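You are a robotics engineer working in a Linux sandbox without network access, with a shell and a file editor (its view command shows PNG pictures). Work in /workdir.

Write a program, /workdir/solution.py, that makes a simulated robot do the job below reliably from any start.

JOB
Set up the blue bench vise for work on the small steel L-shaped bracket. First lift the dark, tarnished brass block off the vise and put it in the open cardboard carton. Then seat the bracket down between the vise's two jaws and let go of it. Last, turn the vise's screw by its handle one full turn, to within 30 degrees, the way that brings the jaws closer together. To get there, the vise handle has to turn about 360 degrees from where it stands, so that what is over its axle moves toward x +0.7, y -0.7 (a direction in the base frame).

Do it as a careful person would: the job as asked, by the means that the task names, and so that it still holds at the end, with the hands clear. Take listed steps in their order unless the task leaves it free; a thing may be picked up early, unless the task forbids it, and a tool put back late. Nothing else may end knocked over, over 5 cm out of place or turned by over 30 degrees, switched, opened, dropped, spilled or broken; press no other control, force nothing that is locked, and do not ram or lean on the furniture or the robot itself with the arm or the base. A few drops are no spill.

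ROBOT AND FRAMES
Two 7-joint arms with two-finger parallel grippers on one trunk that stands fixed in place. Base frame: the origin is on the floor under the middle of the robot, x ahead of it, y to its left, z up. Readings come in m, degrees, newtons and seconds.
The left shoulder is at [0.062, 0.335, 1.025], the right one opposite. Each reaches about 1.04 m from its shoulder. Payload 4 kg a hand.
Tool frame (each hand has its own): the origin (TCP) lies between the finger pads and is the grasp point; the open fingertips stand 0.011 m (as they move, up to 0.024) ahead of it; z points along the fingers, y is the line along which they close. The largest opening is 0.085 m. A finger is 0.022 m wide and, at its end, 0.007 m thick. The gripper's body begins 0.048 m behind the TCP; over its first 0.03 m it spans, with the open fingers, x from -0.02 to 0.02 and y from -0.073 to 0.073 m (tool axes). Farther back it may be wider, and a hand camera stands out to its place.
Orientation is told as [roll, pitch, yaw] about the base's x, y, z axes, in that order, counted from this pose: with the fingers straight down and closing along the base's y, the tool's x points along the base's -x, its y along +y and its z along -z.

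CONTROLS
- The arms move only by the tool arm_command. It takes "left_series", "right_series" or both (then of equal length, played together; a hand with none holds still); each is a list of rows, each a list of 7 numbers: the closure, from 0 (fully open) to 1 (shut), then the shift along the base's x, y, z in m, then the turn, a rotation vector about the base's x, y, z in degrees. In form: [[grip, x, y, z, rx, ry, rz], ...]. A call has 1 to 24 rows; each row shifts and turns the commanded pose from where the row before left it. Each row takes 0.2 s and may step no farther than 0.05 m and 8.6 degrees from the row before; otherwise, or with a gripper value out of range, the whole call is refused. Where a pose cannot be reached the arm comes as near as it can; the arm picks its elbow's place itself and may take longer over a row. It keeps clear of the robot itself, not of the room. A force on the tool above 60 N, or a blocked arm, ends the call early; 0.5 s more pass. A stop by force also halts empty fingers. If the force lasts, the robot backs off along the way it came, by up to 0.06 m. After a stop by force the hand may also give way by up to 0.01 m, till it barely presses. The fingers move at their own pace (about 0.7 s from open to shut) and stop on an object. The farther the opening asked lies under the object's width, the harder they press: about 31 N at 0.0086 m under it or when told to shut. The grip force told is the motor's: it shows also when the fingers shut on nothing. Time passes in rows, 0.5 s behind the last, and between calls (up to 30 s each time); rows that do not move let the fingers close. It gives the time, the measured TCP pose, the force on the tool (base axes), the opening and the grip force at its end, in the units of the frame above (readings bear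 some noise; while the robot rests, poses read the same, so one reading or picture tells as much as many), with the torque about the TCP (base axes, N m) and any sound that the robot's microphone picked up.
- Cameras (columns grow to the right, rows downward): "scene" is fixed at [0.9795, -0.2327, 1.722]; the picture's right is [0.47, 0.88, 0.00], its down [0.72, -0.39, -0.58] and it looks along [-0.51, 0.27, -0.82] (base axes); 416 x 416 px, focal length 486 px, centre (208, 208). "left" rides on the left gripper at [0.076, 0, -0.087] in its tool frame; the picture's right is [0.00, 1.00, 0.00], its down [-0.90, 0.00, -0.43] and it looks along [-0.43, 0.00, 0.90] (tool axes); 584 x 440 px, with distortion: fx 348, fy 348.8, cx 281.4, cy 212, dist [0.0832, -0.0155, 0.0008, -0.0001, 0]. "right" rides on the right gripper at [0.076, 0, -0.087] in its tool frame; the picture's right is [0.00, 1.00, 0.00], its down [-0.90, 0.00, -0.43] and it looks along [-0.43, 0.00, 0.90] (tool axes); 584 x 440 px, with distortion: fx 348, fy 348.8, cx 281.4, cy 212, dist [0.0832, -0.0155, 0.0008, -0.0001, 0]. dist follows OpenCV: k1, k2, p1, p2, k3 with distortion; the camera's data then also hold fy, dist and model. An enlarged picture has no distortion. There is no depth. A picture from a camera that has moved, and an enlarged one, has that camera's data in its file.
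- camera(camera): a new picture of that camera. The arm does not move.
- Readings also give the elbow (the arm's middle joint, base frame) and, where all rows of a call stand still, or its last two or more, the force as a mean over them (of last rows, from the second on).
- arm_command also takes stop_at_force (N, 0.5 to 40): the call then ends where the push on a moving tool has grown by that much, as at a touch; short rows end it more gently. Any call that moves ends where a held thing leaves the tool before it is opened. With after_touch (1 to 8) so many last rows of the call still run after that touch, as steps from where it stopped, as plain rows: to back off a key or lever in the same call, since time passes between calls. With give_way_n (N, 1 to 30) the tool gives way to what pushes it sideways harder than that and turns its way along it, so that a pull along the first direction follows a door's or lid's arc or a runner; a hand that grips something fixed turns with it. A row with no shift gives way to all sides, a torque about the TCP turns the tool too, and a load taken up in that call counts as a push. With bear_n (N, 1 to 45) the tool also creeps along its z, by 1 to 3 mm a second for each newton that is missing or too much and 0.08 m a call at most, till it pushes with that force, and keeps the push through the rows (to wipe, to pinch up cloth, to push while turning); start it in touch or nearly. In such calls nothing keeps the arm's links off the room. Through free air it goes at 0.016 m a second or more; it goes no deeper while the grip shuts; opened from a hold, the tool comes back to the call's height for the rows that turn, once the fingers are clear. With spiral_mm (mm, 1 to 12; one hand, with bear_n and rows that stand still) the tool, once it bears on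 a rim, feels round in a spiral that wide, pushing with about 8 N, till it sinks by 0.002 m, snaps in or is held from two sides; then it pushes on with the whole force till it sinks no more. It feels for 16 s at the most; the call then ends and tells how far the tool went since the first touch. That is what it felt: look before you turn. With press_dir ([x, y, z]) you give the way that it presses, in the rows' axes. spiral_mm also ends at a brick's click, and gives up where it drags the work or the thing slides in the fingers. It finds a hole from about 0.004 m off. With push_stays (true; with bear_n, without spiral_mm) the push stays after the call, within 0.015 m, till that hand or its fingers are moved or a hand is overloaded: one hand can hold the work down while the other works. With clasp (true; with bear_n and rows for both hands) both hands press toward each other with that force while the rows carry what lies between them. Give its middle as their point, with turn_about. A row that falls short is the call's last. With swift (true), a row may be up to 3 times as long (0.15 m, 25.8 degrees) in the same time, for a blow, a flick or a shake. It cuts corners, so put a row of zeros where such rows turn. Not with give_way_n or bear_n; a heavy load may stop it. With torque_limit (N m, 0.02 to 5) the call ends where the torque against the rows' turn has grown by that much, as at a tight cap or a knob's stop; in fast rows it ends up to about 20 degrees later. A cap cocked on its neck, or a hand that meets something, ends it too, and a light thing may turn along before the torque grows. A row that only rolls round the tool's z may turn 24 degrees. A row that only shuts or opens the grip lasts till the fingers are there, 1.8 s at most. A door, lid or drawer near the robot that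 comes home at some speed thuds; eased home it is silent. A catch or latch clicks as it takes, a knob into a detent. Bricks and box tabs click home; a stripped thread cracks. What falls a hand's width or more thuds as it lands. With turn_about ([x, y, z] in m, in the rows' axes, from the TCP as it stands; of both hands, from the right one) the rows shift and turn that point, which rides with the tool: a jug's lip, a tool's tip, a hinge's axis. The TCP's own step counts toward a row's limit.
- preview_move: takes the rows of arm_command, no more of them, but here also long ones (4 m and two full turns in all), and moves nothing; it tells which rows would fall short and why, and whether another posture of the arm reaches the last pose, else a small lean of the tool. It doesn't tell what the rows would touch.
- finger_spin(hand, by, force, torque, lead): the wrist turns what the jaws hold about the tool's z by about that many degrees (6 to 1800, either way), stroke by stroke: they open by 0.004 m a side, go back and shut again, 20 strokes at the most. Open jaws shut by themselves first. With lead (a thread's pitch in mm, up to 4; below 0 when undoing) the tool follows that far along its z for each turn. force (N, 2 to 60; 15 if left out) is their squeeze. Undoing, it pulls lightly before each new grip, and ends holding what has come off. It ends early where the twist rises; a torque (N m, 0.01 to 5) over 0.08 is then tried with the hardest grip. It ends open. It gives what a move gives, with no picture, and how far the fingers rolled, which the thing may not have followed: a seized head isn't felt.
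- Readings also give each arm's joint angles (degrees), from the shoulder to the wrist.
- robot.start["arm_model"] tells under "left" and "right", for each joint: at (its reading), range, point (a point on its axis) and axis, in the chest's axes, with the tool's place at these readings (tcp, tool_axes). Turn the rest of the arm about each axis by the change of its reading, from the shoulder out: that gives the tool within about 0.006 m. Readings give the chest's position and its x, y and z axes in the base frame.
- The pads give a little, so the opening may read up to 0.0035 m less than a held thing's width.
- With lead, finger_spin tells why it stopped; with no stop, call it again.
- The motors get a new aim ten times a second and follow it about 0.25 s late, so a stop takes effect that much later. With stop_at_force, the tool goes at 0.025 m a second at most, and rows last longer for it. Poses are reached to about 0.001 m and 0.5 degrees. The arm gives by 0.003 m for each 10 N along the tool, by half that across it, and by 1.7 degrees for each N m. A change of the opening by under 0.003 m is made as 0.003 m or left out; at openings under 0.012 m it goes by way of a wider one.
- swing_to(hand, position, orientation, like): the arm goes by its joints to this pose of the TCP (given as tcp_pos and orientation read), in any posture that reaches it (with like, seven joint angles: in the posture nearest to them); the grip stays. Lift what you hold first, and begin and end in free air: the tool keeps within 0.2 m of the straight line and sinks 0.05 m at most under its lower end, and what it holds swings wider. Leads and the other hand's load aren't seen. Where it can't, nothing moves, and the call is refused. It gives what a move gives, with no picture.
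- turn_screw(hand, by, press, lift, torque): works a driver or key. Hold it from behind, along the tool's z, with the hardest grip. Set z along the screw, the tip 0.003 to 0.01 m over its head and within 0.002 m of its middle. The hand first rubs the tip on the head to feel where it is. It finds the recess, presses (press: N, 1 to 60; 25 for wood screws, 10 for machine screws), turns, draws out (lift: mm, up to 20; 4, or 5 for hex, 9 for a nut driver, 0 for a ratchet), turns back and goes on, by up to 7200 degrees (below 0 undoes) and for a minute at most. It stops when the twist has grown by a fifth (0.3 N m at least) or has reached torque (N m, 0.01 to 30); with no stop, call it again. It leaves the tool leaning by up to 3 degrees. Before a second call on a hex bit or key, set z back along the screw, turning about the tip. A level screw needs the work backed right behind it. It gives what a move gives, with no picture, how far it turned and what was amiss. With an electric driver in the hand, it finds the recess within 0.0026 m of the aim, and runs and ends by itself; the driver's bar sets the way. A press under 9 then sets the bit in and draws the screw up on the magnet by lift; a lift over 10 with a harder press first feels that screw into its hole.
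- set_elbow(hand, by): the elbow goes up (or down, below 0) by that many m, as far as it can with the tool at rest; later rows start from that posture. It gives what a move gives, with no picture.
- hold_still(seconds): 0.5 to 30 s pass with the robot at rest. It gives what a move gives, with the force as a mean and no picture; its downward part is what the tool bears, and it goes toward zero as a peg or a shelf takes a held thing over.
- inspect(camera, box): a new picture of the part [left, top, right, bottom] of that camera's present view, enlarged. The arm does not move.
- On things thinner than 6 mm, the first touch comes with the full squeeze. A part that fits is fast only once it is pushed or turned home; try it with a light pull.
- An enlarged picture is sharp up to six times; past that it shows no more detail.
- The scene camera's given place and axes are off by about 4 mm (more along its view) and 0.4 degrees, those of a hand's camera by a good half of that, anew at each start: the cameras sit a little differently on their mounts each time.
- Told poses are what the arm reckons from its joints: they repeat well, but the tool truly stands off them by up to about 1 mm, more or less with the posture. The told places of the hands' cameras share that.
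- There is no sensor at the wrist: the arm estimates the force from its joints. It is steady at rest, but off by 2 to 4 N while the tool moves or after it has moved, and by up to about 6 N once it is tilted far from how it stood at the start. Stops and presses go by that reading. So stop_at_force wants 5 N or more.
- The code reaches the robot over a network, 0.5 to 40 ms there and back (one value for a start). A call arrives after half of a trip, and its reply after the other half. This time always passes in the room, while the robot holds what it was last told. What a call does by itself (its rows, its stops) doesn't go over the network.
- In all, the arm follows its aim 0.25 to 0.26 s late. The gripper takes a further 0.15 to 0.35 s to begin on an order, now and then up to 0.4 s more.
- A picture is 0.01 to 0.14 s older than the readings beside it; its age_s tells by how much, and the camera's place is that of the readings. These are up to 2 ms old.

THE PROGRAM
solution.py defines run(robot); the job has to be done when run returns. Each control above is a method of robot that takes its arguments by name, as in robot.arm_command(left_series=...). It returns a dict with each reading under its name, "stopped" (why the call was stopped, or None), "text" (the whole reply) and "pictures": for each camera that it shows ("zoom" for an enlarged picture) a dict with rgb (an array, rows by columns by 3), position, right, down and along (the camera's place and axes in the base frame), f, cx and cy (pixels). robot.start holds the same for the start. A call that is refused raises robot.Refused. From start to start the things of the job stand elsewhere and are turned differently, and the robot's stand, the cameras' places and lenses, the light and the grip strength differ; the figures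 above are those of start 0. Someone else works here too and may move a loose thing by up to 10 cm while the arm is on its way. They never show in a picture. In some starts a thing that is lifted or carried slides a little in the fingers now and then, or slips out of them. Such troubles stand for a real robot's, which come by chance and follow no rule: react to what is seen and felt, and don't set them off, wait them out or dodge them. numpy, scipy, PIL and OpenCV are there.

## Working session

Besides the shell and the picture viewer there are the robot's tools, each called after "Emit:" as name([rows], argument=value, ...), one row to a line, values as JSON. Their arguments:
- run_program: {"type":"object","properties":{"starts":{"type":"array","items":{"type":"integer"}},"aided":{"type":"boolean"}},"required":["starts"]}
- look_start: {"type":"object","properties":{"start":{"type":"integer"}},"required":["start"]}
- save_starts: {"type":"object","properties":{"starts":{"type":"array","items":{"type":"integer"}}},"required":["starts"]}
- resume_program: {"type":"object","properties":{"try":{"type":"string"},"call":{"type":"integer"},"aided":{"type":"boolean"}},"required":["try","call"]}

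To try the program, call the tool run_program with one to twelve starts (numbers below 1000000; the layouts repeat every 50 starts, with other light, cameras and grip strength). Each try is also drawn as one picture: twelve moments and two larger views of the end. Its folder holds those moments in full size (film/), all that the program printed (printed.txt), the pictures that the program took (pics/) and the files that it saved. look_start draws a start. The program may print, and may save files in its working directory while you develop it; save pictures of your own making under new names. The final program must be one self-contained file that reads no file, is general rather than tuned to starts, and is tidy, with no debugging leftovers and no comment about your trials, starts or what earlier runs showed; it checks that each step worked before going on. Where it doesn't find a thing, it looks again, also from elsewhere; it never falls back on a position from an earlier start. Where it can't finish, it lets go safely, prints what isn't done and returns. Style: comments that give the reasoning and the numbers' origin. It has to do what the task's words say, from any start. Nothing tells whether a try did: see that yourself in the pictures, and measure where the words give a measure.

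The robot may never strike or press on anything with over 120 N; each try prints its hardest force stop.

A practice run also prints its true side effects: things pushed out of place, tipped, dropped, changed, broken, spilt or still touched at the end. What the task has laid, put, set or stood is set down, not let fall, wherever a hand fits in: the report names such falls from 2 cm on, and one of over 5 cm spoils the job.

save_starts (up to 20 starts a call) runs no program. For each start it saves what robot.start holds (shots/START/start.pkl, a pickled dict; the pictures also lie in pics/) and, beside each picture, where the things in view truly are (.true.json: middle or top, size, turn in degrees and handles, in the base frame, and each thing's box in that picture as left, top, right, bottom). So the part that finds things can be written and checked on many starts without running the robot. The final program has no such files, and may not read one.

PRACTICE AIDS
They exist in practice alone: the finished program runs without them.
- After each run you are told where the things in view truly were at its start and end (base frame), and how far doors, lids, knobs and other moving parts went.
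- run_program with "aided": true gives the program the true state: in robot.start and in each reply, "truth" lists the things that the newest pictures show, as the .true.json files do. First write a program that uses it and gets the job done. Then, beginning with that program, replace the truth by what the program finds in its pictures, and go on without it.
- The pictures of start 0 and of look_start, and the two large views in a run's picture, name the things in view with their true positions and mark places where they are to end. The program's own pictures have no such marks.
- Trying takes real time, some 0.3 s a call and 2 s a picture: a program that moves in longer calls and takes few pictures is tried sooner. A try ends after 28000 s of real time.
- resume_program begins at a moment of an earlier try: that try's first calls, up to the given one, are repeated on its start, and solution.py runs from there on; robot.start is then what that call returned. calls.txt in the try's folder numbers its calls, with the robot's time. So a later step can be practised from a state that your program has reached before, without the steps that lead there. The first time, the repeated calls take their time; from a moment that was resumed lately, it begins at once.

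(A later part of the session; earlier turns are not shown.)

```bash
cd /workdir && cat src/f_scene.py
```

```text
# ---------------------------------------------------------------- the scene

BENCH_HEIGHT = 0.89    # to begin the search with; the vise's fit then measures it
WOOD = np.array([0.68, 0.16, 4.75])    # the bench's tint in neutral light
# Ranges of tint relative to the bench's, so that the light and the camera's cast cancel out.
BROWN = (-0.22, 0.3), (-0.15, 0.14), (-9, 9)
STEEL_BLUE = (-1.5, -0.8), (-0.2, 0.2), (-9, 9)
OLIVE = (-0.5, 0.4), (0.18, 0.55), (-9, 9)
SILVER = (-0.85, -0.4), (-0.25, 0.02), (-0.4, 9)
BLACK = (-0.8, -0.35), (-0.3, 0), (-9, -0.45)


def badness(sighting):
    """To sort sightings (score, pose) by."""
    return -sighting[0]


class Thing:
    """A thing's shape and colour, the step of the search for it, the score that no look-alike
    reaches, the ways it can lie (rotation vectors; rest_costs for those it may be laid in), the
    turns that leave it the same, and where it was last seen."""

    def __init__(self, name, boxes, colour=None, step=None, sure=None, rests=(0 * Z,),
                 rest_costs=(), same=(), holds=()):
        self.name, self.boxes, self.colour = name, boxes, colour
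        self.step, self.sure, self.holds = step, sure, holds
        self.rests, self.rest_costs = turn(rests), np.array(rest_costs, float)
        self.same = turn([0 * Z, *same])
        self.corners = corners(boxes)
        self.size = np.linalg.norm(np.ptp(self.corners, axis=0))
        self.outline = Outline(boxes, self.size / 25)
        self.skin, self.normals = skin(boxes, self.size / 12)
        self.pose = None
        self.upset = False    # after a mishap it may lean on something, or lie on the carton's rim

    def leans(self):
        """Ways of leaning, 20 degrees apart on a golden-angle spiral, without those that look the
        same as another."""
        k = np.arange(100)
        leans = (turn(np.outer(np.degrees(np.arccos(1 - (k + 0.5) / 50)), X))
                 @ turn(np.outer(137.5 * k, Z)))
        return leans[((leans[:, None] @ self.same)[..., 2, :3] @ [1, 2, 3]).argmax(1) == 0]

    def lowest(self, poses):
        return apply(poses, self.corners)[..., 2].min(-1)

    def tops(self, view, pose):
        """Points of the upward faces that the view shows. Only these have the thing's own colour:
        the others lie in shade, or mirror the bench."""
        points = self.skin[self.normals @ pose[2, :3] > 0.5]
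        return points[~hidden(view.eye, apply(pose, points), [(pose, self.boxes)])]

    def standing(self, poses, floor=0.0):
        return shift(np.multiply.outer(floor - self.lowest(poses), Z)) @ poses

    def apart(self, a, b):
        """How far the corners lie apart between two poses, at the most."""
        spans = apply(a @ self.same, self.corners) - apply(b, self.corners)
        return np.linalg.norm(spans, axis=-1).max(-1).min()

    def settle(self, pose):
        """Of the poses that look the same, keep the most upright, then the nearest to the last."""
        poses = pose @ self.same
        turning = 0 if self.pose is None else detour(self.pose, poses)
        self.pose = poses[np.argmax(poses[:, 2, 2] + 0.5 * poses[:, 2, 0] - 0.1 * turning)]


class Clutter:
    """How high anything else on the bench may stand. A line of sight that ends on bare wood has
    passed through empty air, and nothing here overhangs empty air by much."""
    CELL = 6 * MM
    LEVELS = np.array([4, 15, 30, 45, 65, 90, 120, 160, 200, 250]) * MM

    def __init__(self, frame):
        self.frame = frame @ shift([-1.0, -0.02, 0])
        self.cells = apply(self.frame, grid(np.arange(240) * self.CELL, np.arange(95) * self.CELL,
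                                            self.LEVELS))
        self.unknown = np.ones(len(self.cells), bool)
        self.heights = np.zeros((240, 95), np.float32)

    def update(self, view, solids):
        # Closing the mask passes over paint spots and screw heads.
        width = 1 + 2 * round(0.008 * view.f / (view.eye[2] - self.frame[2, 3]))
        bare = cv2.morphologyEx(view.mask(BROWN), cv2.MORPH_CLOSE, np.ones((width, width)))
        clear = self.unknown & (view.sample(bare, self.cells) > 0)
        clear[clear] = ~hidden(view.eye, self.cells[clear], solids)
        self.unknown &= ~clear
        count = np.cumprod(self.unknown.reshape(-1, len(self.LEVELS)), 1).sum(1)
        heights = np.r_[0, self.LEVELS[1:], self.LEVELS[-1]][count]
        # The solids are planned round exactly, so they don't count here.
        floor = self.cells[::len(self.LEVELS)]
        for pose, boxes in solids:
            heights[inside(boxes + np.array([-10, 10, -10, 10, -200, 200, 0]) * MM,
                           apply(inverse(pose), floor))] = 0
        self.heights = cv2.dilate(heights.reshape(240, 95).astype(np.float32), np.ones((3, 3)))

    def cost(self, points):
        """It levels off under FEASIBLE, as the heights are only upper bounds."""
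        local = apply(inverse(self.frame), points).astype(np.float32)
        heights = cv2.remap(self.heights, local[..., 1] / self.CELL, local[..., 0] / self.CELL,
                            cv2.INTER_LINEAR)
        depth = np.minimum(heights - local[..., 2], heights / 2).max(1)
        return 4 * np.tanh(np.maximum(depth, 0) / 0.02)


class Scene:
    """What the cameras have shown."""

    def __init__(self, arms):
        self.arms = arms
        self.vise = Thing("vise", np.vstack([VISE_BODY, VISE_SLIDE]), STEEL_BLUE, 10 * MM, 0.44)
        self.crank = Thing("crank", CRANK)
        self.carton = Thing("carton", CARTON, BROWN, 10 * MM, 0.58, same=[180 * Z])
        flips = [180 * unit(v) for v in (X, Z, X + Z, X - Z)]
        self.block = Thing("block", BLOCK, OLIVE, 6 * MM, 0.55, [0 * X, 90 * X], [0],
                           [90 * Y, 180 * Y, 270 * Y, *flips], BLOCK_HOLDS)
        self.bracket = Thing("bracket", BRACKET, SILVER, 3 * MM, 0.72, [0 * X, -90 * Y, -135 * X],
                             [0, 1.5], [180 * unit(Y + Z)], BRACKET_HOLDS)
        self.in_carton = Site(self.carton, CARTON_FLOOR * Z, (0.04, 0.02), 6, CARTON_TOP)
        self.in_vise = Site(self.vise, BEAM_TOP * Z, (0.006, 0.012), 20, JAW_TOP - BEAM_TOP)
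        self.clutter = Clutter(np.eye(4))
        self.wood = {}       # the bench's tint in each camera
        self.view = None     # the newest whole picture

    def solids(self, without=None):
        things = [self.vise, self.crank, self.carton, self.block, self.bracket]
        return [(t.pose, t.boxes) for t in things if t is not without and t.pose is not None]

    def bench(self):
        """The bench between the vise and the carton, behind the front of the vise's base plate."""
        along = (inverse(self.vise.pose) @ self.carton.pose)[0, 3]
        return Site(self.vise, (along / 2, 0.11, 0), (max(abs(along) / 2, 0.1), 0.09), 45, 0)

    def lies_in(self, thing, site):
        """On the site's floor; in the vise also flat on a face, within 10 degrees."""
        pose = inverse(site.frame()) @ thing.pose
        floor = (0.055, 0.035) if site is self.in_carton else (0.015, 0.015)
        return ((np.abs(pose[:2, 3]) < floor).all() and abs(thing.lowest(pose)) < 8 * MM
                and (site is self.in_carton or np.abs(pose[2, :3]).max() > 0.985))

    def places_to_search(self):
        """Along the bench, or all round the front while the bench isn't known."""
        if self.vise.pose is None:
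            return [shift([0.5, y, BENCH_HEIGHT]) for y in (0, -0.35, 0.35)]
        return [self.vise.pose @ shift([along, 0.12, 0]) for along in (0, -0.25, -0.5)]

    def look(self, camera, box=None):
        view = self.arms.view(camera, box)
        woody = (np.abs(view.tint - WOOD) < [0.33, 0.2, 1]).all(2)
        if box is None and woody.mean() > 0.12:
            self.wood[camera] = np.median(view.tint[woody], axis=0)
        view.tint -= self.wood.get(camera, WOOD)
        if box is None:
            self.view = view
        return view

    def map_clutter(self):
        if self.vise.pose is not None:
            load = self.arms.load
            self.clutter.update(self.view, self.solids(load and load.thing))

    def floors(self, thing):
        """Points that the thing might stand on."""
        def level(frame, x0, x1, y0, y1, z):
            return apply(frame, grid(np.arange(x0, x1, thing.step), np.arange(y0, y1, thing.step), [z]))

        if thing is self.vise:
            return level(np.eye(4), -0.3, 1.2, -1.1, 1.1, BENCH_HEIGHT)
        vise = self.vise.pose
        spots = [level(vise, -0.9, 0.11, -0.04, 0.4, 0)]
        if thing.holds:
            spots += [level(vise, -0.05, 0.05, -0.05, 0.05, JAW_TOP),
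                      level(vise, -0.03, 0.031, 0.055, 0.1, PILLAR_TOP),
                      level(vise, -0.015, 0.016, -0.085, 0.02, BEAM_TOP),
                      level(vise, -0.055, 0.056, -0.01, 0.11, PLATE_TOP)]
            if self.carton.pose is not None:
                spots += [level(self.carton.pose, -0.06, 0.06, -0.04, 0.04, z)
                          for z in (CARTON_FLOOR, CARTON_TOP)[:1 + thing.upset]]
        return np.vstack(spots)

    def others(self, thing):
        """The solids that can hide the thing or be in its way."""
        return [] if thing is self.vise else self.solids(thing)

    def foreign(self, thing, view):
        """Where the picture shows neither wood nor a known solid. A small thing has little of that
        round it, unlike a shiny part of some tool; the large ones may overhang the floor."""
        image = (1 - view.mask(BROWN)) * bool(thing.holds)
        return view.blank(image, self.others(thing) + view.cover)

    def score(self, thing, view, pose, least=0.8):
        """Edges where the outline is, the thing's colour within it, and nothing foreign round it."""
        others = self.others(thing) + view.cover
        edges = match(thing.outline, view, pose[None], 0.6 * MM, others, least)[0]
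        tops = apply(pose, thing.tops(view, pose))
        tops = tops[view.shows(tops) & ~hidden(view.eye, tops, others)]
        within = view.sample(view.mask(thing.colour), tops).sum() / max(len(tops), 1)
        around = view.rim(self.foreign(thing, view), apply(pose, thing.corners), 3 * MM)
        return edges * min(1, 0.2 + 1.3 * within) * np.clip(1.3 - 1.6 * around, 0, 1)

    def candidates(self, thing, view, rests):
        """Rough poses, best first: these ways of lying, on the spots that have the thing's colour."""
        coloured, others = view.mask(thing.colour), self.others(thing) + view.cover
        spots = self.floors(thing)
        middles = spots + Z * np.ptp(thing.corners[:, 2]) * 0.4
        within = np.maximum(*(view.ring(coloured, middles, r * thing.size) for r in (0.15, 0.3)))
        alone = 1 - view.ring(self.foreign(thing, view), middles, 0.6 * thing.size)
        order = np.argsort(-np.minimum(0.6 + within, 1) * alone)
        order = order[within[order] > 0.15]
        order = order[~hidden(view.eye, middles[order], others if thing.holds else [])][:4500]
        spots, weights = spots[order], np.minimum(0.3 + alone[order], 1)
        # Spots in one tile are seen from about the same side, so the same edges show.
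        tiles = np.unique((unit(spots - view.eye) * 4).round(), axis=0, return_inverse=True)[1]
        found = []
        for tile, rest, yaw in itertools.product(np.unique(tiles), rests, range(0, 360, 10)):
            poses = shift(spots[tiles == tile]) @ thing.standing(turn(Z * yaw) @ rest)
            scores = match(thing.outline, view, poses, thing.step * 0.4, least=0.8)
            tops = view.sample(coloured, apply(poses, thing.tops(view, poses[len(poses) // 2])))
            scores *= 0.6 + 0.4 * tops.sum(1) / max(tops.shape[1], 1)
            scores *= weights[tiles == tile]
            found += [(scores[i], poses[i]) for i in np.argsort(scores)[-12:]]
        return [pose for _, pose in sorted(found, key=lambda pair: -pair[0])[:1500]]

    def search(self, thing, view, leaning=False):
        """The likeliest poses in a view, with their scores, best first."""
        others = self.others(thing) + view.cover

        def fits(pose, overlap):
            return gap(thing.boxes, pose[None], others)[0] > -overlap

        def refined(pose):
            arguments = thing.outline, view, pose
            if thing is self.vise:
                return refine(*arguments, [X, Y, Z], [Z], thing.step * 0.4, others)
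            return refine(*arguments, [X, Y], [X, Y, Z] if leaning else [Z], thing.step * 0.4, others,
                          lambda poses: thing.standing(poses, thing.lowest(pose)))

        guesses = []
        for pose in self.candidates(thing, view, thing.leans() if leaning else thing.rests):
            if (len(guesses) < 48 and all(thing.apart(pose, g) > 1.5 * thing.step for g in guesses)
                    and fits(pose, 4 * MM + thing.step)):
                guesses.append(pose)
        # With two more angles to play with, a leaning pose fits by chance about 0.1 better.
        return sorted(((self.score(thing, view, pose) - 0.1 * leaning, pose)
                       for pose in map(refined, guesses) if fits(pose, 4 * MM)), key=badness)

    def look_closer(self, thing, camera, score, pose):
        """Enlarge a sighting that shows small. An upset thing that matches poorly lying flat is
        taken to lean, if that matches well."""
        view = self.view
        span = thing.size * view.f / np.linalg.norm(place_of(pose) - view.eye)
        sightings = [(score, pose)]
        if span < 130:
            half = max(0.9 * span, 35)
            middle = np.clip(view.project(place_of(pose)), half, view.size - half)
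            view = self.look(camera, np.r_[middle - half, middle + half].round().astype(int).tolist())
            sightings = self.search(thing, view) or [(0, pose)]
        if thing.upset and camera in SIDES and sightings[0][0] < 0.8:
            sightings += [s for s in self.search(thing, view, leaning=True) if s[0] > 0.73]
        return min(sightings, key=badness)

    def find(self, thing, camera):
        """Look for the thing in a new picture, at up to four likely places. What the scene camera
        finds is only a lead for the hands' cameras, and need be less sure."""
        tried, best = [], (0, None)
        for score, pose in self.search(thing, self.look(camera)):
            if best[0] > thing.sure or len(tried) == 4 or score < 0.2:
                break
            if all(distance(pose, other) > thing.size for other in tried):
                tried.append(pose)
                best = min(best, self.look_closer(thing, camera, score, pose), key=badness)
        found = best[0] > thing.sure * (1 if camera in SIDES else 0.75)
        if found:
            self.place(thing, best[1])
        self.map_clutter()
        return found

    def place(self, thing, pose):
        if thing is self.vise:
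            if thing.pose is None:
                self.clutter = Clutter(pose)
            self.crank.pose = crank_poses(pose, 0)
        thing.settle(pose)

    def confirm(self, thing):
        """Touch up the place of a thing of which the newest picture shows only a part. It is still
        there if it matches passably, and nowhere else better."""
        view = self.view
        pose = refine(thing.outline, view, thing.pose, [X, Y], [], 2 * MM,
                      self.others(thing) + view.cover)
        rivals = [score for score, p in self.search(thing, view) if thing.apart(p, pose) > 8 * MM]
        there = self.score(thing, view, pose, 0.5) > max([0.35, *rivals])
        if there:
            self.place(thing, pose)
        return there

    def find_in_hand(self, camera):
        """Between the pads a load can only slide and twist in their plane. The camera looks along
        that plane and judges it poorly, so a change has to be borne out by a better match: by 0.1,
        and 0.01 more for each mm and each degree. A thin plate is hidden by the pads; there the
        touch on setting down has to do."""
        view, tool, load = self.look(camera), self.arms.pose(camera), self.arms.load
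        if load.hold.width < 5 * MM:
            return
        # The fingers count as a little thicker, lest their edges pass for the load's.
        thing, fingers = load.thing, view.cover[0][1]
        cover = [(tool, fingers + np.array([-1, 1, -1.7, 1.7, -1, 1, 0]) * MM)]
        across, closing, along = tool[:3, :3].T
        slides = grid(*[np.arange(-10, 11) * 1.5 * MM] * 2) @ [across, along]
        guesses, hurdles = [thing.pose], [0]
        for twist in range(-36, 37, 6):
            poses = shift(slides) @ turned(thing.pose, closing * twist)
            costs = 0.1 + 0.01 * (np.linalg.norm(slides, axis=1) / MM + abs(twist))
            best = np.argmax(match(thing.outline, view, poses, 1 * MM, cover, 0.2) - costs)
            guesses.append(poses[best])
            hurdles.append(costs[best])
        # Sideways, the fit only takes up the camera's own error.
        fits = [refine(thing.outline, view, pose, [closing], [], 0.6 * MM, cover) for pose in guesses]
        scores = [match(thing.outline, view, pose[None], 0.6 * MM, cover, 0.3)[0] for pose in fits]
        thing.pose = guesses[np.argmax(np.subtract(scores, hurdles))]
        load.grasp = inverse(thing.pose) @ tool
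        view.cover[-1] = thing.pose, thing.boxes

    def find_crank(self, camera, expected, doubt):
        """The crank's angle within doubt of the expected one, or None if it doesn't show. The bar
        is alike at both ends; the black knob tells them apart."""
        view, vise, crank = self.look(camera), self.vise.pose, self.crank
        others, axle = self.others(crank) + view.cover, vise[:3, 1]
        black, knob = view.mask(BLACK), KNOB + np.outer(np.arange(-10, 21, 5) * MM, Y)

        def score(pose, tolerance):
            return (match(crank.outline, view, pose[None], tolerance, others)[0]
                    * (0.6 + 0.4 * view.sample(black, apply(pose, knob)).mean()))

        poses = sorted(crank_poses(vise, expected + np.arange(-doubt, doubt, 4.0)),
                       key=lambda pose: -score(pose, 3 * MM))
        # Sliding across the view takes up the error of the vise's place.
        pose = max((refine(crank.outline, view, pose, view.axes[:2], [axle], 2 * MM, others)
                    for pose in poses[:10]), key=lambda pose: score(pose, 0.6 * MM))
        if score(pose, 0.6 * MM) < 0.3:
            return None
        angle = expected + rotvec_between(crank_poses(vise, expected), pose) @ axle
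        crank.pose = crank_poses(vise, angle)
        return angle
```

```bash
cd /workdir && cat src/g_job.py; cat dev/tail.py; cat dev/build.sh
```

```text
# ---------------------------------------------------------------- the job

TOUCH = 7          # N: the force reading wanders by up to 4 N while the arm moves
REACHED = 3 * MM   # a free hand ends up to 2 mm from its goal


class GivenUp(Exception):
    """Every way has been tried."""


class Job:
    def __init__(self, robot):
        self.arms = Arms(robot)
        self.scene = Scene(self.arms)
        self.planner = Planner(self.scene, self.arms)

    # Moving about

    def cross(self, side, goal):
        """Through free air, with whatever the hand holds. Tells whether the hand got there."""
        arms = self.arms
        for near, poses in self.planner.paths(side, arms.pose(side), goal)[:6]:
            if arms.reaches(side, poses):
                # Where it may brush something the hand goes guarded, which also makes it slow.
                arms.follow(side, poses, **({"stop_at_force": 15} if near > 2 else {}))
                break
        now = arms.pose(side)
        return distance(now, goal) < 8 * MM and np.linalg.norm(rotvec_between(now, goal)) < 5

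    def travel(self, side, goal):
        """The other hand makes room first. An arm that is wound up, or falls short, starts afresh
        from its parking place."""
        if self.arms.active and (self.arms.active != side or self.arms.wound(side)):
            self.park()
        for _ in range(2):
            self.arms.active = side
            if self.cross(side, goal):
                return
            self.park()
        self.planner.failures.append(goal)
        raise Failed("the arm did not get where it was sent")

    def park(self):
        arms, side = self.arms, self.arms.active
        if not self.cross(side, parked(side)):
            # A swing sinks by 0.05 m at the most, so from 1.15 m it clears all on the bench.
            self.withdraw(side, Z * max(1.15 - arms.pose(side)[2, 3], 0))
        arms.unwind(side)
        if not arms.load:
            arms.active = None

    def advance(self, side, goal, step=5 * MM):
        """Guarded, so slowly. Tells whether the hand got there."""
        self.arms.go(side, goal, step, stop_at_force=TOUCH)
        return distance(self.arms.pose(side), goal) < REACHED

    def withdraw(self, side, way):
        self.arms.go(side, shift(way) @ self.arms.pose(side), 10 * MM, stop_at_force=20)

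    def recover(self, trouble):
        """An empty hand rises until it has room to open."""
        print(f"Trying again: {trouble}.")
        arms, side = self.arms, self.arms.active
        if side and not arms.load:
            for _ in range(4):
                if gap(hand_shape(0, OPEN), arms.pose(side)[None], self.scene.solids())[0] < 5 * MM:
                    self.withdraw(side, 0.03 * Z)
            arms.open_to(side, OPEN)

    # Looking

    def locate(self, thing):
        """Find the thing with a hand's camera: where it was last, else where the scene camera sees
        it, else along the bench; from above at first, then from other sides."""
        arms, scene = self.arms, self.scene
        last = [] if thing.pose is None else [thing.pose]
        near = 0.33 if arms.load else 0.27

        def leads():
            yield from ((pose, near, -Z) for pose in last)
            if arms.active and not arms.load:
                self.park()    # out of the scene camera's view
            if scene.find(thing, "scene"):
                yield thing.pose, near, -Z
            for direction in (-Z, *RANDOM.normal(size=(3, 3)) * [0.4, 0.4, 0] - Z):
                yield from ((pose, 0.35, direction) for pose in last + scene.places_to_search())

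        for pose, away, direction in leads():
            side, tool = self.planner.best_view(thing, apply(pose, thing.corners), away, direction)
            try:
                self.travel(side, tool)
            except Lost:
                raise
            except Failed as trouble:
                print(f"Looking on: {trouble}.")
                continue
            if scene.find(thing, side):
                return
            thing.upset = bool(last and thing.holds)
        raise GivenUp(f"the {thing.name} can't be found")

    def check_site(self, site):
        """The vise's place is only touched up; the carton is loose and may have been moved."""
        scene = self.scene
        if site is scene.in_vise:
            scene.confirm(scene.vise)
        elif site is scene.in_carton and not scene.confirm(scene.carton):
            self.locate(scene.carton)

    # Picking up and laying down

    def pick_up(self, thing, pick):
        arms, side, planned = self.arms, pick.side, thing.pose
        self.travel(side, pick.raised())
        # The plan stands if the thing is off by no more than some 10 mm and 5 degrees.
        if not self.scene.find(thing, side) or detour(planned, thing.pose) > 0.1:
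            self.planner.failures.append(pick.raised())
            raise Failed(f"the {thing.name} does not lie as it seemed to")
        tool = thing.pose @ inverse(planned) @ pick.tool
        arms.open_to(side, pick.hold.wide)
        arms.go(side, shift(pick.way) @ tool)
        if not self.advance(side, tool):
            self.back_out(pick, f"the hand met something on its way to the {thing.name}")
        arms.open_to(side, 0)
        if abs(arms.width(side) - pick.hold.width) > min(5 * MM, 0.75 * pick.hold.width):
            arms.open_to(side, max(pick.hold.wide, arms.width(side) + 8 * MM))
            self.back_out(pick, f"the fingers did not close on the {thing.name} as planned")
        arms.load = Load(thing, pick.hold, pick.grasp)
        self.withdraw(side, pick.way)

    def back_out(self, move, why):
        self.planner.failures.append(move.tool)
        self.arms.go(move.side, move.raised(), 10 * MM, stop_at_force=20)
        raise Failed(why)

    def set_down(self, place):
        """Lower the load until it touches, and let go only then. It may have slid in the fingers
        by a centimetre or so; a touch much earlier is on a jaw or a wall."""
        arms, side = self.arms, place.side
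        arms.go(side, place.raised())
        # The last stretch is straight down, in short rows for a gentle stop.
        missed = (self.advance(side, shift(place.way * 0.1) @ place.tool)
                  and self.advance(side, shift(-15 * MM * Z) @ place.tool, 1.5 * MM))
        if missed or arms.pose(side)[2, 3] > place.tool[2, 3] + 14 * MM:
            self.back_out(place, f"the {arms.load.thing.name} did not touch down where it should")
        self.let_go(place.way)

    def let_go(self, way):
        arms, side = self.arms, self.arms.active
        load, arms.load = arms.load, None
        load.thing.upset = False
        arms.open_to(side, load.hold.loose)
        self.withdraw(side, way)
        arms.open_to(side, OPEN)

    def lay_down(self, place, site):
        """Over the site, look afresh at it and at the load, as either may have shifted, and plan
        anew; go down once that plan starts where the hand is. Tells whether it got done."""
        side = place.side
        for _ in range(6):
            try:
                self.travel(side, place.raised())
                self.scene.find_in_hand(side)
                self.check_site(site)
                place = self.planner.best_placing(site)
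                if place.cost > FEASIBLE:
                    break
                if detour(self.arms.pose(side), place.raised()) < 0.25:    # 25 mm and 14 degrees
                    self.set_down(place)
                    return True
            except Lost:
                raise
            except Failed as trouble:
                self.recover(trouble)
                place = self.planner.best_placing(site)
        return False

    def lay_aside(self):
        bench = self.scene.bench()
        if not self.lay_down(self.planner.best_placing(bench), bench):
            raise GivenUp(f"there is no place for the {self.arms.load.thing.name}")

    def plan(self, thing, site):
        """The grasp that can pick the thing up may not fit into the site. Then it goes to a spot
        on the bench first, from which either hand takes it the better way."""
        def cost(plan):
            return sum(move.cost for move in plan)

        direct = self.planner.best_transfer(thing, site)
        if cost(direct) > 3.5:
            bench = self.scene.bench()
            second = self.planner.best_transfer(thing, site, source=bench)
            first = self.planner.best_transfer(thing, bench, afterwards=second[0])
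            if max(cost(first), cost(second)) + 1.5 < cost(direct):
                return *first, bench
        return *direct, site

    def in_place(self, thing, site):
        if self.scene.lies_in(thing, site):
            self.check_site(site)
        return self.scene.lies_in(thing, site)

    def bring(self, thing, site):
        """Look, and move the thing, until a look shows it in the site. If it only fell in there,
        it is taken up and set down properly."""
        nearby = False    # whether the hand's camera should show it from where it is
        fell = False
        for _ in range(16):
            try:
                if not (nearby and self.arms.active and self.scene.find(thing, self.arms.active)):
                    self.locate(thing)
                nearby, there = True, self.in_place(thing, site)
                if there and not fell:
                    return
                fell = False
                pick, place, target = self.plan(thing, site)
                if pick.cost > FEASIBLE:
                    nearby = False
                    raise Failed(f"no grasp reaches the {thing.name}")
                self.pick_up(thing, pick)
                if not self.lay_down(place, target):
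                    self.lay_aside()
            except Failed as trouble:
                fell, thing.upset = isinstance(trouble, Lost), True
                self.recover(trouble)
        raise GivenUp(f"the {thing.name} could not be put in its place")

    # The screw

    def read_crank(self, expected, doubt):
        """From above, a level crank looks the same as one 15 degrees off; so look from the front."""
        vise = self.scene.vise.pose
        points = place_of(knob_places(vise, np.arange(0, 360, 90)))
        for aside in (0, 0.3, -0.3, 0.6, -0.6):
            try:
                self.travel(*self.planner.best_view(self.scene.crank, points, 0.25,
                                                    vise[:3, :3] @ [aside, 0.8, -1]))
            except Failed as trouble:
                print(f"Looking on: {trouble}.")
                continue
            angle = self.scene.find_crank(self.arms.active, expected, doubt)
            if angle is not None:
                return angle
        raise GivenUp("the crank can't be made out")

    def turn_screw(self):
        """The hand counts the turn as it leads the knob round; the camera checks where it ends."""
        angle, goal = self.read_crank(0, 180), None
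        for _ in range(8):
            end = angle + 360 if goal is None else goal
            try:
                holding = self.take_knob(angle, end)
                goal = end
                angle = self.lead_knob(holding, angle, goal)
            except Failed as trouble:
                self.recover(trouble)
            # Until the hand has had the knob, it may be at the other end of the bar.
            angle = self.read_crank(angle, 180 if goal is None else 90)
            if goal is not None and abs(goal - angle) < 15:
                return
        raise GivenUp("the screw could not be turned all the way")

    def take_knob(self, angle, goal):
        arms, vise = self.arms, self.scene.vise.pose
        _, side, holding = min(self.planner.best_cranking(side, np.linspace(angle, goal, 13))
                               for side in SIDES)
        tool = knob_places(vise, angle) @ holding
        self.travel(side, tool @ shift(-0.06 * Z))
        arms.open_to(side, KNOB_CLEAR)
        if self.advance(side, tool):
            arms.open_to(side, 0)
            if self.has_knob():
                return holding
        self.leave_knob()
        raise Failed("the fingers did not get hold of the knob")

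    def has_knob(self):
        return abs(self.arms.width(self.arms.active) - KNOB_WIDTH) < 3.5 * MM

    def lead_knob(self, holding, angle, goal):
        """Gives the angle up to which the hand surely had the knob. The screw takes under 20 N at
        the knob; twice that means a jam."""
        arms, vise = self.arms, self.scene.vise.pose
        while angle != goal:
            end = np.clip(goal, angle - 60, angle + 60)
            poses = knob_places(vise, np.linspace(angle, end, 13)[1:]) @ holding
            if arms.follow(arms.active, poses, stop_at_force=35) or not self.has_knob():
                break
            angle = end
        self.scene.crank.pose = crank_poses(vise, angle)
        self.leave_knob()
        return angle

    def leave_knob(self):
        arms, side = self.arms, self.arms.active
        arms.open_to(side, KNOB_CLEAR)
        self.withdraw(side, -0.06 * arms.pose(side)[:3, 2])
        arms.open_to(side, OPEN)

    # All of it

    def survey(self):
        """Each thing is an obstacle while the others are handled, so the small ones are looked for
        already, if only in passing."""
        arms, scene = self.arms, self.scene
        if scene.find(scene.vise, "scene"):
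            scene.find(scene.carton, "scene")
        for arms.active in SIDES:
            self.park()
        scene.look("scene")
        scene.map_clutter()
        for thing in (scene.vise, scene.carton):
            self.locate(thing)
            for small in (scene.block, scene.bracket):
                if small.pose is None:
                    scene.find(small, arms.active)

    def finish(self):
        """Whatever happened, leave nothing in the fingers and take the hand away."""
        arms = self.arms
        with contextlib.suppress(Failed, GivenUp):
            if arms.load:
                self.lay_aside()
        with contextlib.suppress(Failed):
            if arms.load:
                self.advance(arms.active, shift(-0.3 * Z) @ arms.pose(arms.active))
                self.let_go(0.06 * Z)
        with contextlib.suppress(Failed):
            if arms.active:
                self.park()


def run(robot):
    job = Job(robot)
    scene = job.scene
    steps = {"find the vise and the carton": job.survey,
             "put the block in the carton": lambda: job.bring(scene.block, scene.in_carton),
             "seat the bracket in the vise": lambda: job.bring(scene.bracket, scene.in_vise),
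             "turn the screw": job.turn_screw}
    for done, step in enumerate(steps.values()):
        try:
            step()
        except (GivenUp, Failed, robot.Refused) as trouble:
            print(f"Stopped: {trouble}. Not done: {'; '.join(list(steps)[done:])}.")
            break
    else:
        print("Done: the block is in the carton, the bracket in the vise, and the screw turned.")
    job.finish()


# ================================================================ DEBUG TAIL (practice only)
import pickle, time, traceback, builtins
np.set_printoptions(suppress=True, linewidth=200, precision=1)
LOG, DBG, JOB, MATCHES, SCORES = [], [], [], [], []
def dbg(*a): DBG.append(' '.join(map(str, a)))
def print(*a): dbg(*a); builtins.print(*a)
NAMES = {'tarnished brass manifold': 'block', 'empty pump carton': 'carton', 'corner brace': 'bracket', 'vise jaws': 'vise', 'vise handle': 'crank'}
def true_pose(name, t):
    if name == 'vise': return shift([*t['top'][:2], 0.89]) @ turn(Z * t['yaw'])
    if name == 'carton': return shift([*t['centre'][:2], 0.89]) @ turn(Z * t['yaw'])
    if name == 'block': return shift(t['centre']) @ turn(Z * (t['yaw'] - 90))
    if name == 'bracket': return shift([*t['centre'][:2], t['foot_top_z'][0] + 0.0125]) @ turn(Z * (t['yaw'] + 180))
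class Spy:
    def __init__(s, robot): s.r = robot; s.start = robot.start; s.Refused = robot.Refused; s.truth = {}; s.n = 0; s.shown = set(); s.elbow = 9; s.force = 0; s.note(robot.start)
    def note(s, reply):
        t = reply.get('truth')
        if t and 'pictures' in reply and reply['pictures']: s.shown = set()
        for x in (t['things'] if isinstance(t, dict) else t or []):
            if x['name'] in NAMES: s.truth[NAMES[x['name']]] = x; s.shown.add(NAMES[x['name']])
    def __getattr__(s, name):
        def call(**kw):
            r = getattr(s.r, name)(**kw); s.n += 1
            if name != 'preview_move': s.note(r)
            if name == 'arm_command':
                h = 'left' if 'left_series' in kw else 'right'; rows = kw[h + '_series']
                extra = [k for k in r if 'reach' in k or 'sound' in k or 'heard' in k or 'micro' in k]
                s.elbow = min(s.elbow, r[h + '_elbow'][2]); s.force = max(s.force, np.linalg.norm(r[h + '_wrist_force']))
                dbg(f"   #{s.n} {h[0]} n{len(rows)} g{rows[0][0]:.2f} {'S%d' % kw['stop_at_force'] if 'stop_at_force' in kw else ''} t{r['time']} p{np.array(r[h+'_tcp_pos'])/MM} w{r[h+'_gripper_width']/MM:.1f} F{np.array(r[h+'_wrist_force'])} q{np.round(r[h+'_joint angles']).astype(int)} e{r[h+'_elbow'][2]:.2f}", (r['stopped'] or '')[:90], [(k, r[k]) for k in extra] or '')
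            if name == 'swing_to': dbg(f'   #{s.n} swing', r['time'], np.round(r[kw['hand'] + '_joint angles']), r[kw['hand'] + '_tcp_pos'], r['stopped'])
            if name == 'preview_move' and 'fall short' in r['text']: dbg('   preview:', [str(v)[-170:] for k, v in r.items() if 'fall short' in k])
            return r
        return call
def wrap(cls, name, after):
    f = getattr(cls, name)
    def g(self, *a, **k):
        t0 = time.process_time(); r = f(self, *a, **k); o = after(self, r, time.process_time() - t0, *a, **k)
        return r if o is None else o[0]
    setattr(cls, name, g)
real_match = match
def match(*a, **k):
    r = real_match(*a, **k); MATCHES.append(r.max()); del MATCHES[:-10]; return r
def err(sc, th, pose):
    t = sc.arms.robot.truth.get(th.name)
    if t is None or th.name == 'crank': return f'at {place_of(pose) / MM} up {pose[2, :3]}'
    P = true_pose(th.name, t) @ th.same; k = np.argmin(np.linalg.norm(rotvec_between(P, pose), axis=1))
    return f"err {(place_of(pose) - place_of(P[k])) / MM} {rotvec_between(P[k], pose)} tilt{t.get('tilt')} up {pose[2, :3]}"
def after_look(sc, v, dt, camera, box=None):
    spy, load = sc.arms.robot, sc.arms.load
    LOG.append(dict(n=spy.n, camera=camera, box=box, eye=v.eye, axes=v.axes, fingers=v.cover, wood=sc.wood.get(camera, WOOD), truth=dict(spy.truth), shown=set(spy.shown), asked=[], found={},
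                    held=load and load.thing.name, grasp=load and load.grasp, poses={t.name: t.pose for t in (sc.vise, sc.crank, sc.carton, sc.block, sc.bracket)}))
    v.entry = LOG[-1]
def after_search(sc, r, dt, th, v, *a, **k):
    v.entry['asked'].append(th.name); v.entry['found'][th.name] = r[:3]
    dbg(f"  search {th.name} in #{v.entry['n']} {v.entry['camera']}{' zoom' if v.entry['box'] else ''}{' LEAN' if k.get('leaning') else ''} {dt:.1f}s", *([f'{r[0][0]:.2f}', err(sc, th, r[0][1])] if r else ['nothing']))
def off_truth(sc, th):
    P = true_pose(th.name, sc.arms.robot.truth[th.name]) @ th.same
    return distance(P[0], th.pose), np.linalg.norm(rotvec_between(P, th.pose), axis=1).min()
def after_find(sc, r, dt, th, camera):
    spy = sc.arms.robot
    if not spy.truth:
        if not r: dbg('  not found', th.name, camera)
        return
    shown = th.name in sc.view.entry['shown']
    level = th.name in spy.truth and (spy.truth[th.name].get('tilt') or 0) < 3
    d, a = off_truth(sc, th) if r and th.name in spy.truth else (0, 0)
    wrong = r and level and (d > (0.04 if camera == 'scene' else 0.007) or (a > 12 and camera != 'scene'))
    if wrong: print(f'  !!WRONG {th.name} {camera} #{spy.n} {d/MM:.0f} mm {a:.0f} deg')
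    if not r: (print if shown else dbg)(f'  {"!!MISSED" if shown else "not found"} {th.name} {camera} #{spy.n}')
def desc(m, V):
    z = (inverse(V) @ m.tool)[:3, 2]
    return f'{m.side[0]} w{m.hold.width/MM:.0f} c{m.cost:.1f} lean{angle_between(z,-Z):.0f}@{np.degrees(np.arctan2(z[1],z[0])):.0f} tilt{np.degrees(np.arccos(min(1,np.abs((m.tool@inverse(m.grasp))[2,:3]).max()))):.0f} deep{(fingertip(m.hold.width) - apply(inverse(m.grasp), m.hold.points)[:, 2].min())/MM:.0f}'
wrap(Scene, 'look', after_look); wrap(Scene, 'search', after_search); wrap(Scene, 'find', after_find)
wrap(Scene, 'score', lambda s, r, dt, *a: SCORES.append(r))
wrap(Scene, 'confirm', lambda s, r, dt, th: dbg(f'  confirm {th.name} {r} {SCORES[-1]:.2f}', err(s, th, th.pose)))
wrap(Planner, 'best_transfer', lambda p, r, dt, *a, **k: dbg(f'  plan {dt:.0f}s', list(k), *[desc(m, p.scene.vise.pose) + ' |' for m in r]))
wrap(Planner, 'best_placing', lambda p, r, dt, *a: dbg(f'  placing {dt:.0f}s', desc(r, p.scene.vise.pose), f'detour {detour(p.arms.pose(r.side), r.raised()):.2f}'))
wrap(Planner, 'best_cranking', lambda p, r, dt, *a: dbg(f'  cranking {r[1]} c{r[0]:.1f} z', r[2][:3, 2] * 10))
wrap(Scene, 'find_crank', lambda s, r, dt, *a: LOG[-1]['asked'].append('crank') or dbg(f'  crank {max(MATCHES):.2f} {dt:.0f}s lean {angle_between(LOG[-1]["axes"][2], -Z):.0f} at', r and round(r, 1), 'true', s.arms.robot.truth.get('crank', {}).get('now')))
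def after_hand(s, r, dt, camera):
    e, load = LOG[-1], s.arms.load; e['asked'].append('hand'); d = inverse(load.grasp) @ e['grasp']
    dbg(f'  in hand', load.thing.name, err(s, load.thing, load.thing.pose), 'moved', (place_of(inverse(load.grasp)) - place_of(inverse(e['grasp']))) / MM, rotvec_between(np.eye(4), d))
wrap(Scene, 'find_in_hand', after_hand)
wrap(Job, 'advance', lambda j, r, dt, side, goal, *a: dbg(f'  advance short {distance(j.arms.pose(side), goal)/MM:.1f}'))
wrap(Job, 'pick_up', lambda j, r, dt, *a: dbg(f'  picked w{j.arms.width(j.arms.active)/MM:.1f}'))
wrap(Job, '__init__', lambda j, r, dt, *a: JOB.append(j))
real_run = run
def run(robot):
    spy = Spy(robot); t0 = time.time()
    try: real_run(spy)
    except Exception: print(traceback.format_exc())
    pickle.dump(LOG, open('log.pkl', 'wb')); cv2.imwrite('clutter_map.png', (JOB[0].scene.clutter.heights.T[::-1] * 1000).astype(np.uint8))
    print(f'END real {time.time() - t0:.0f}s cpu {time.process_time():.0f}s calls {spy.n} pictures {len(LOG)} robot {JOB[0].arms.readings["time"]}s elbow {spy.elbow:.2f} force {spy.force:.0f}')
    open('debug.txt', 'w').write('\n'.join(DBG) + '\n')
#!/bin/bash
# build.sh [final]
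cd /workdir
if [ "$1" = final ]; then cat src/*.py > solution.py; else cat src/*.py dev/tail.py > solution.py; fi
python -c "exec(open('/workdir/solution.py').read())" && wc -l solution.py
```

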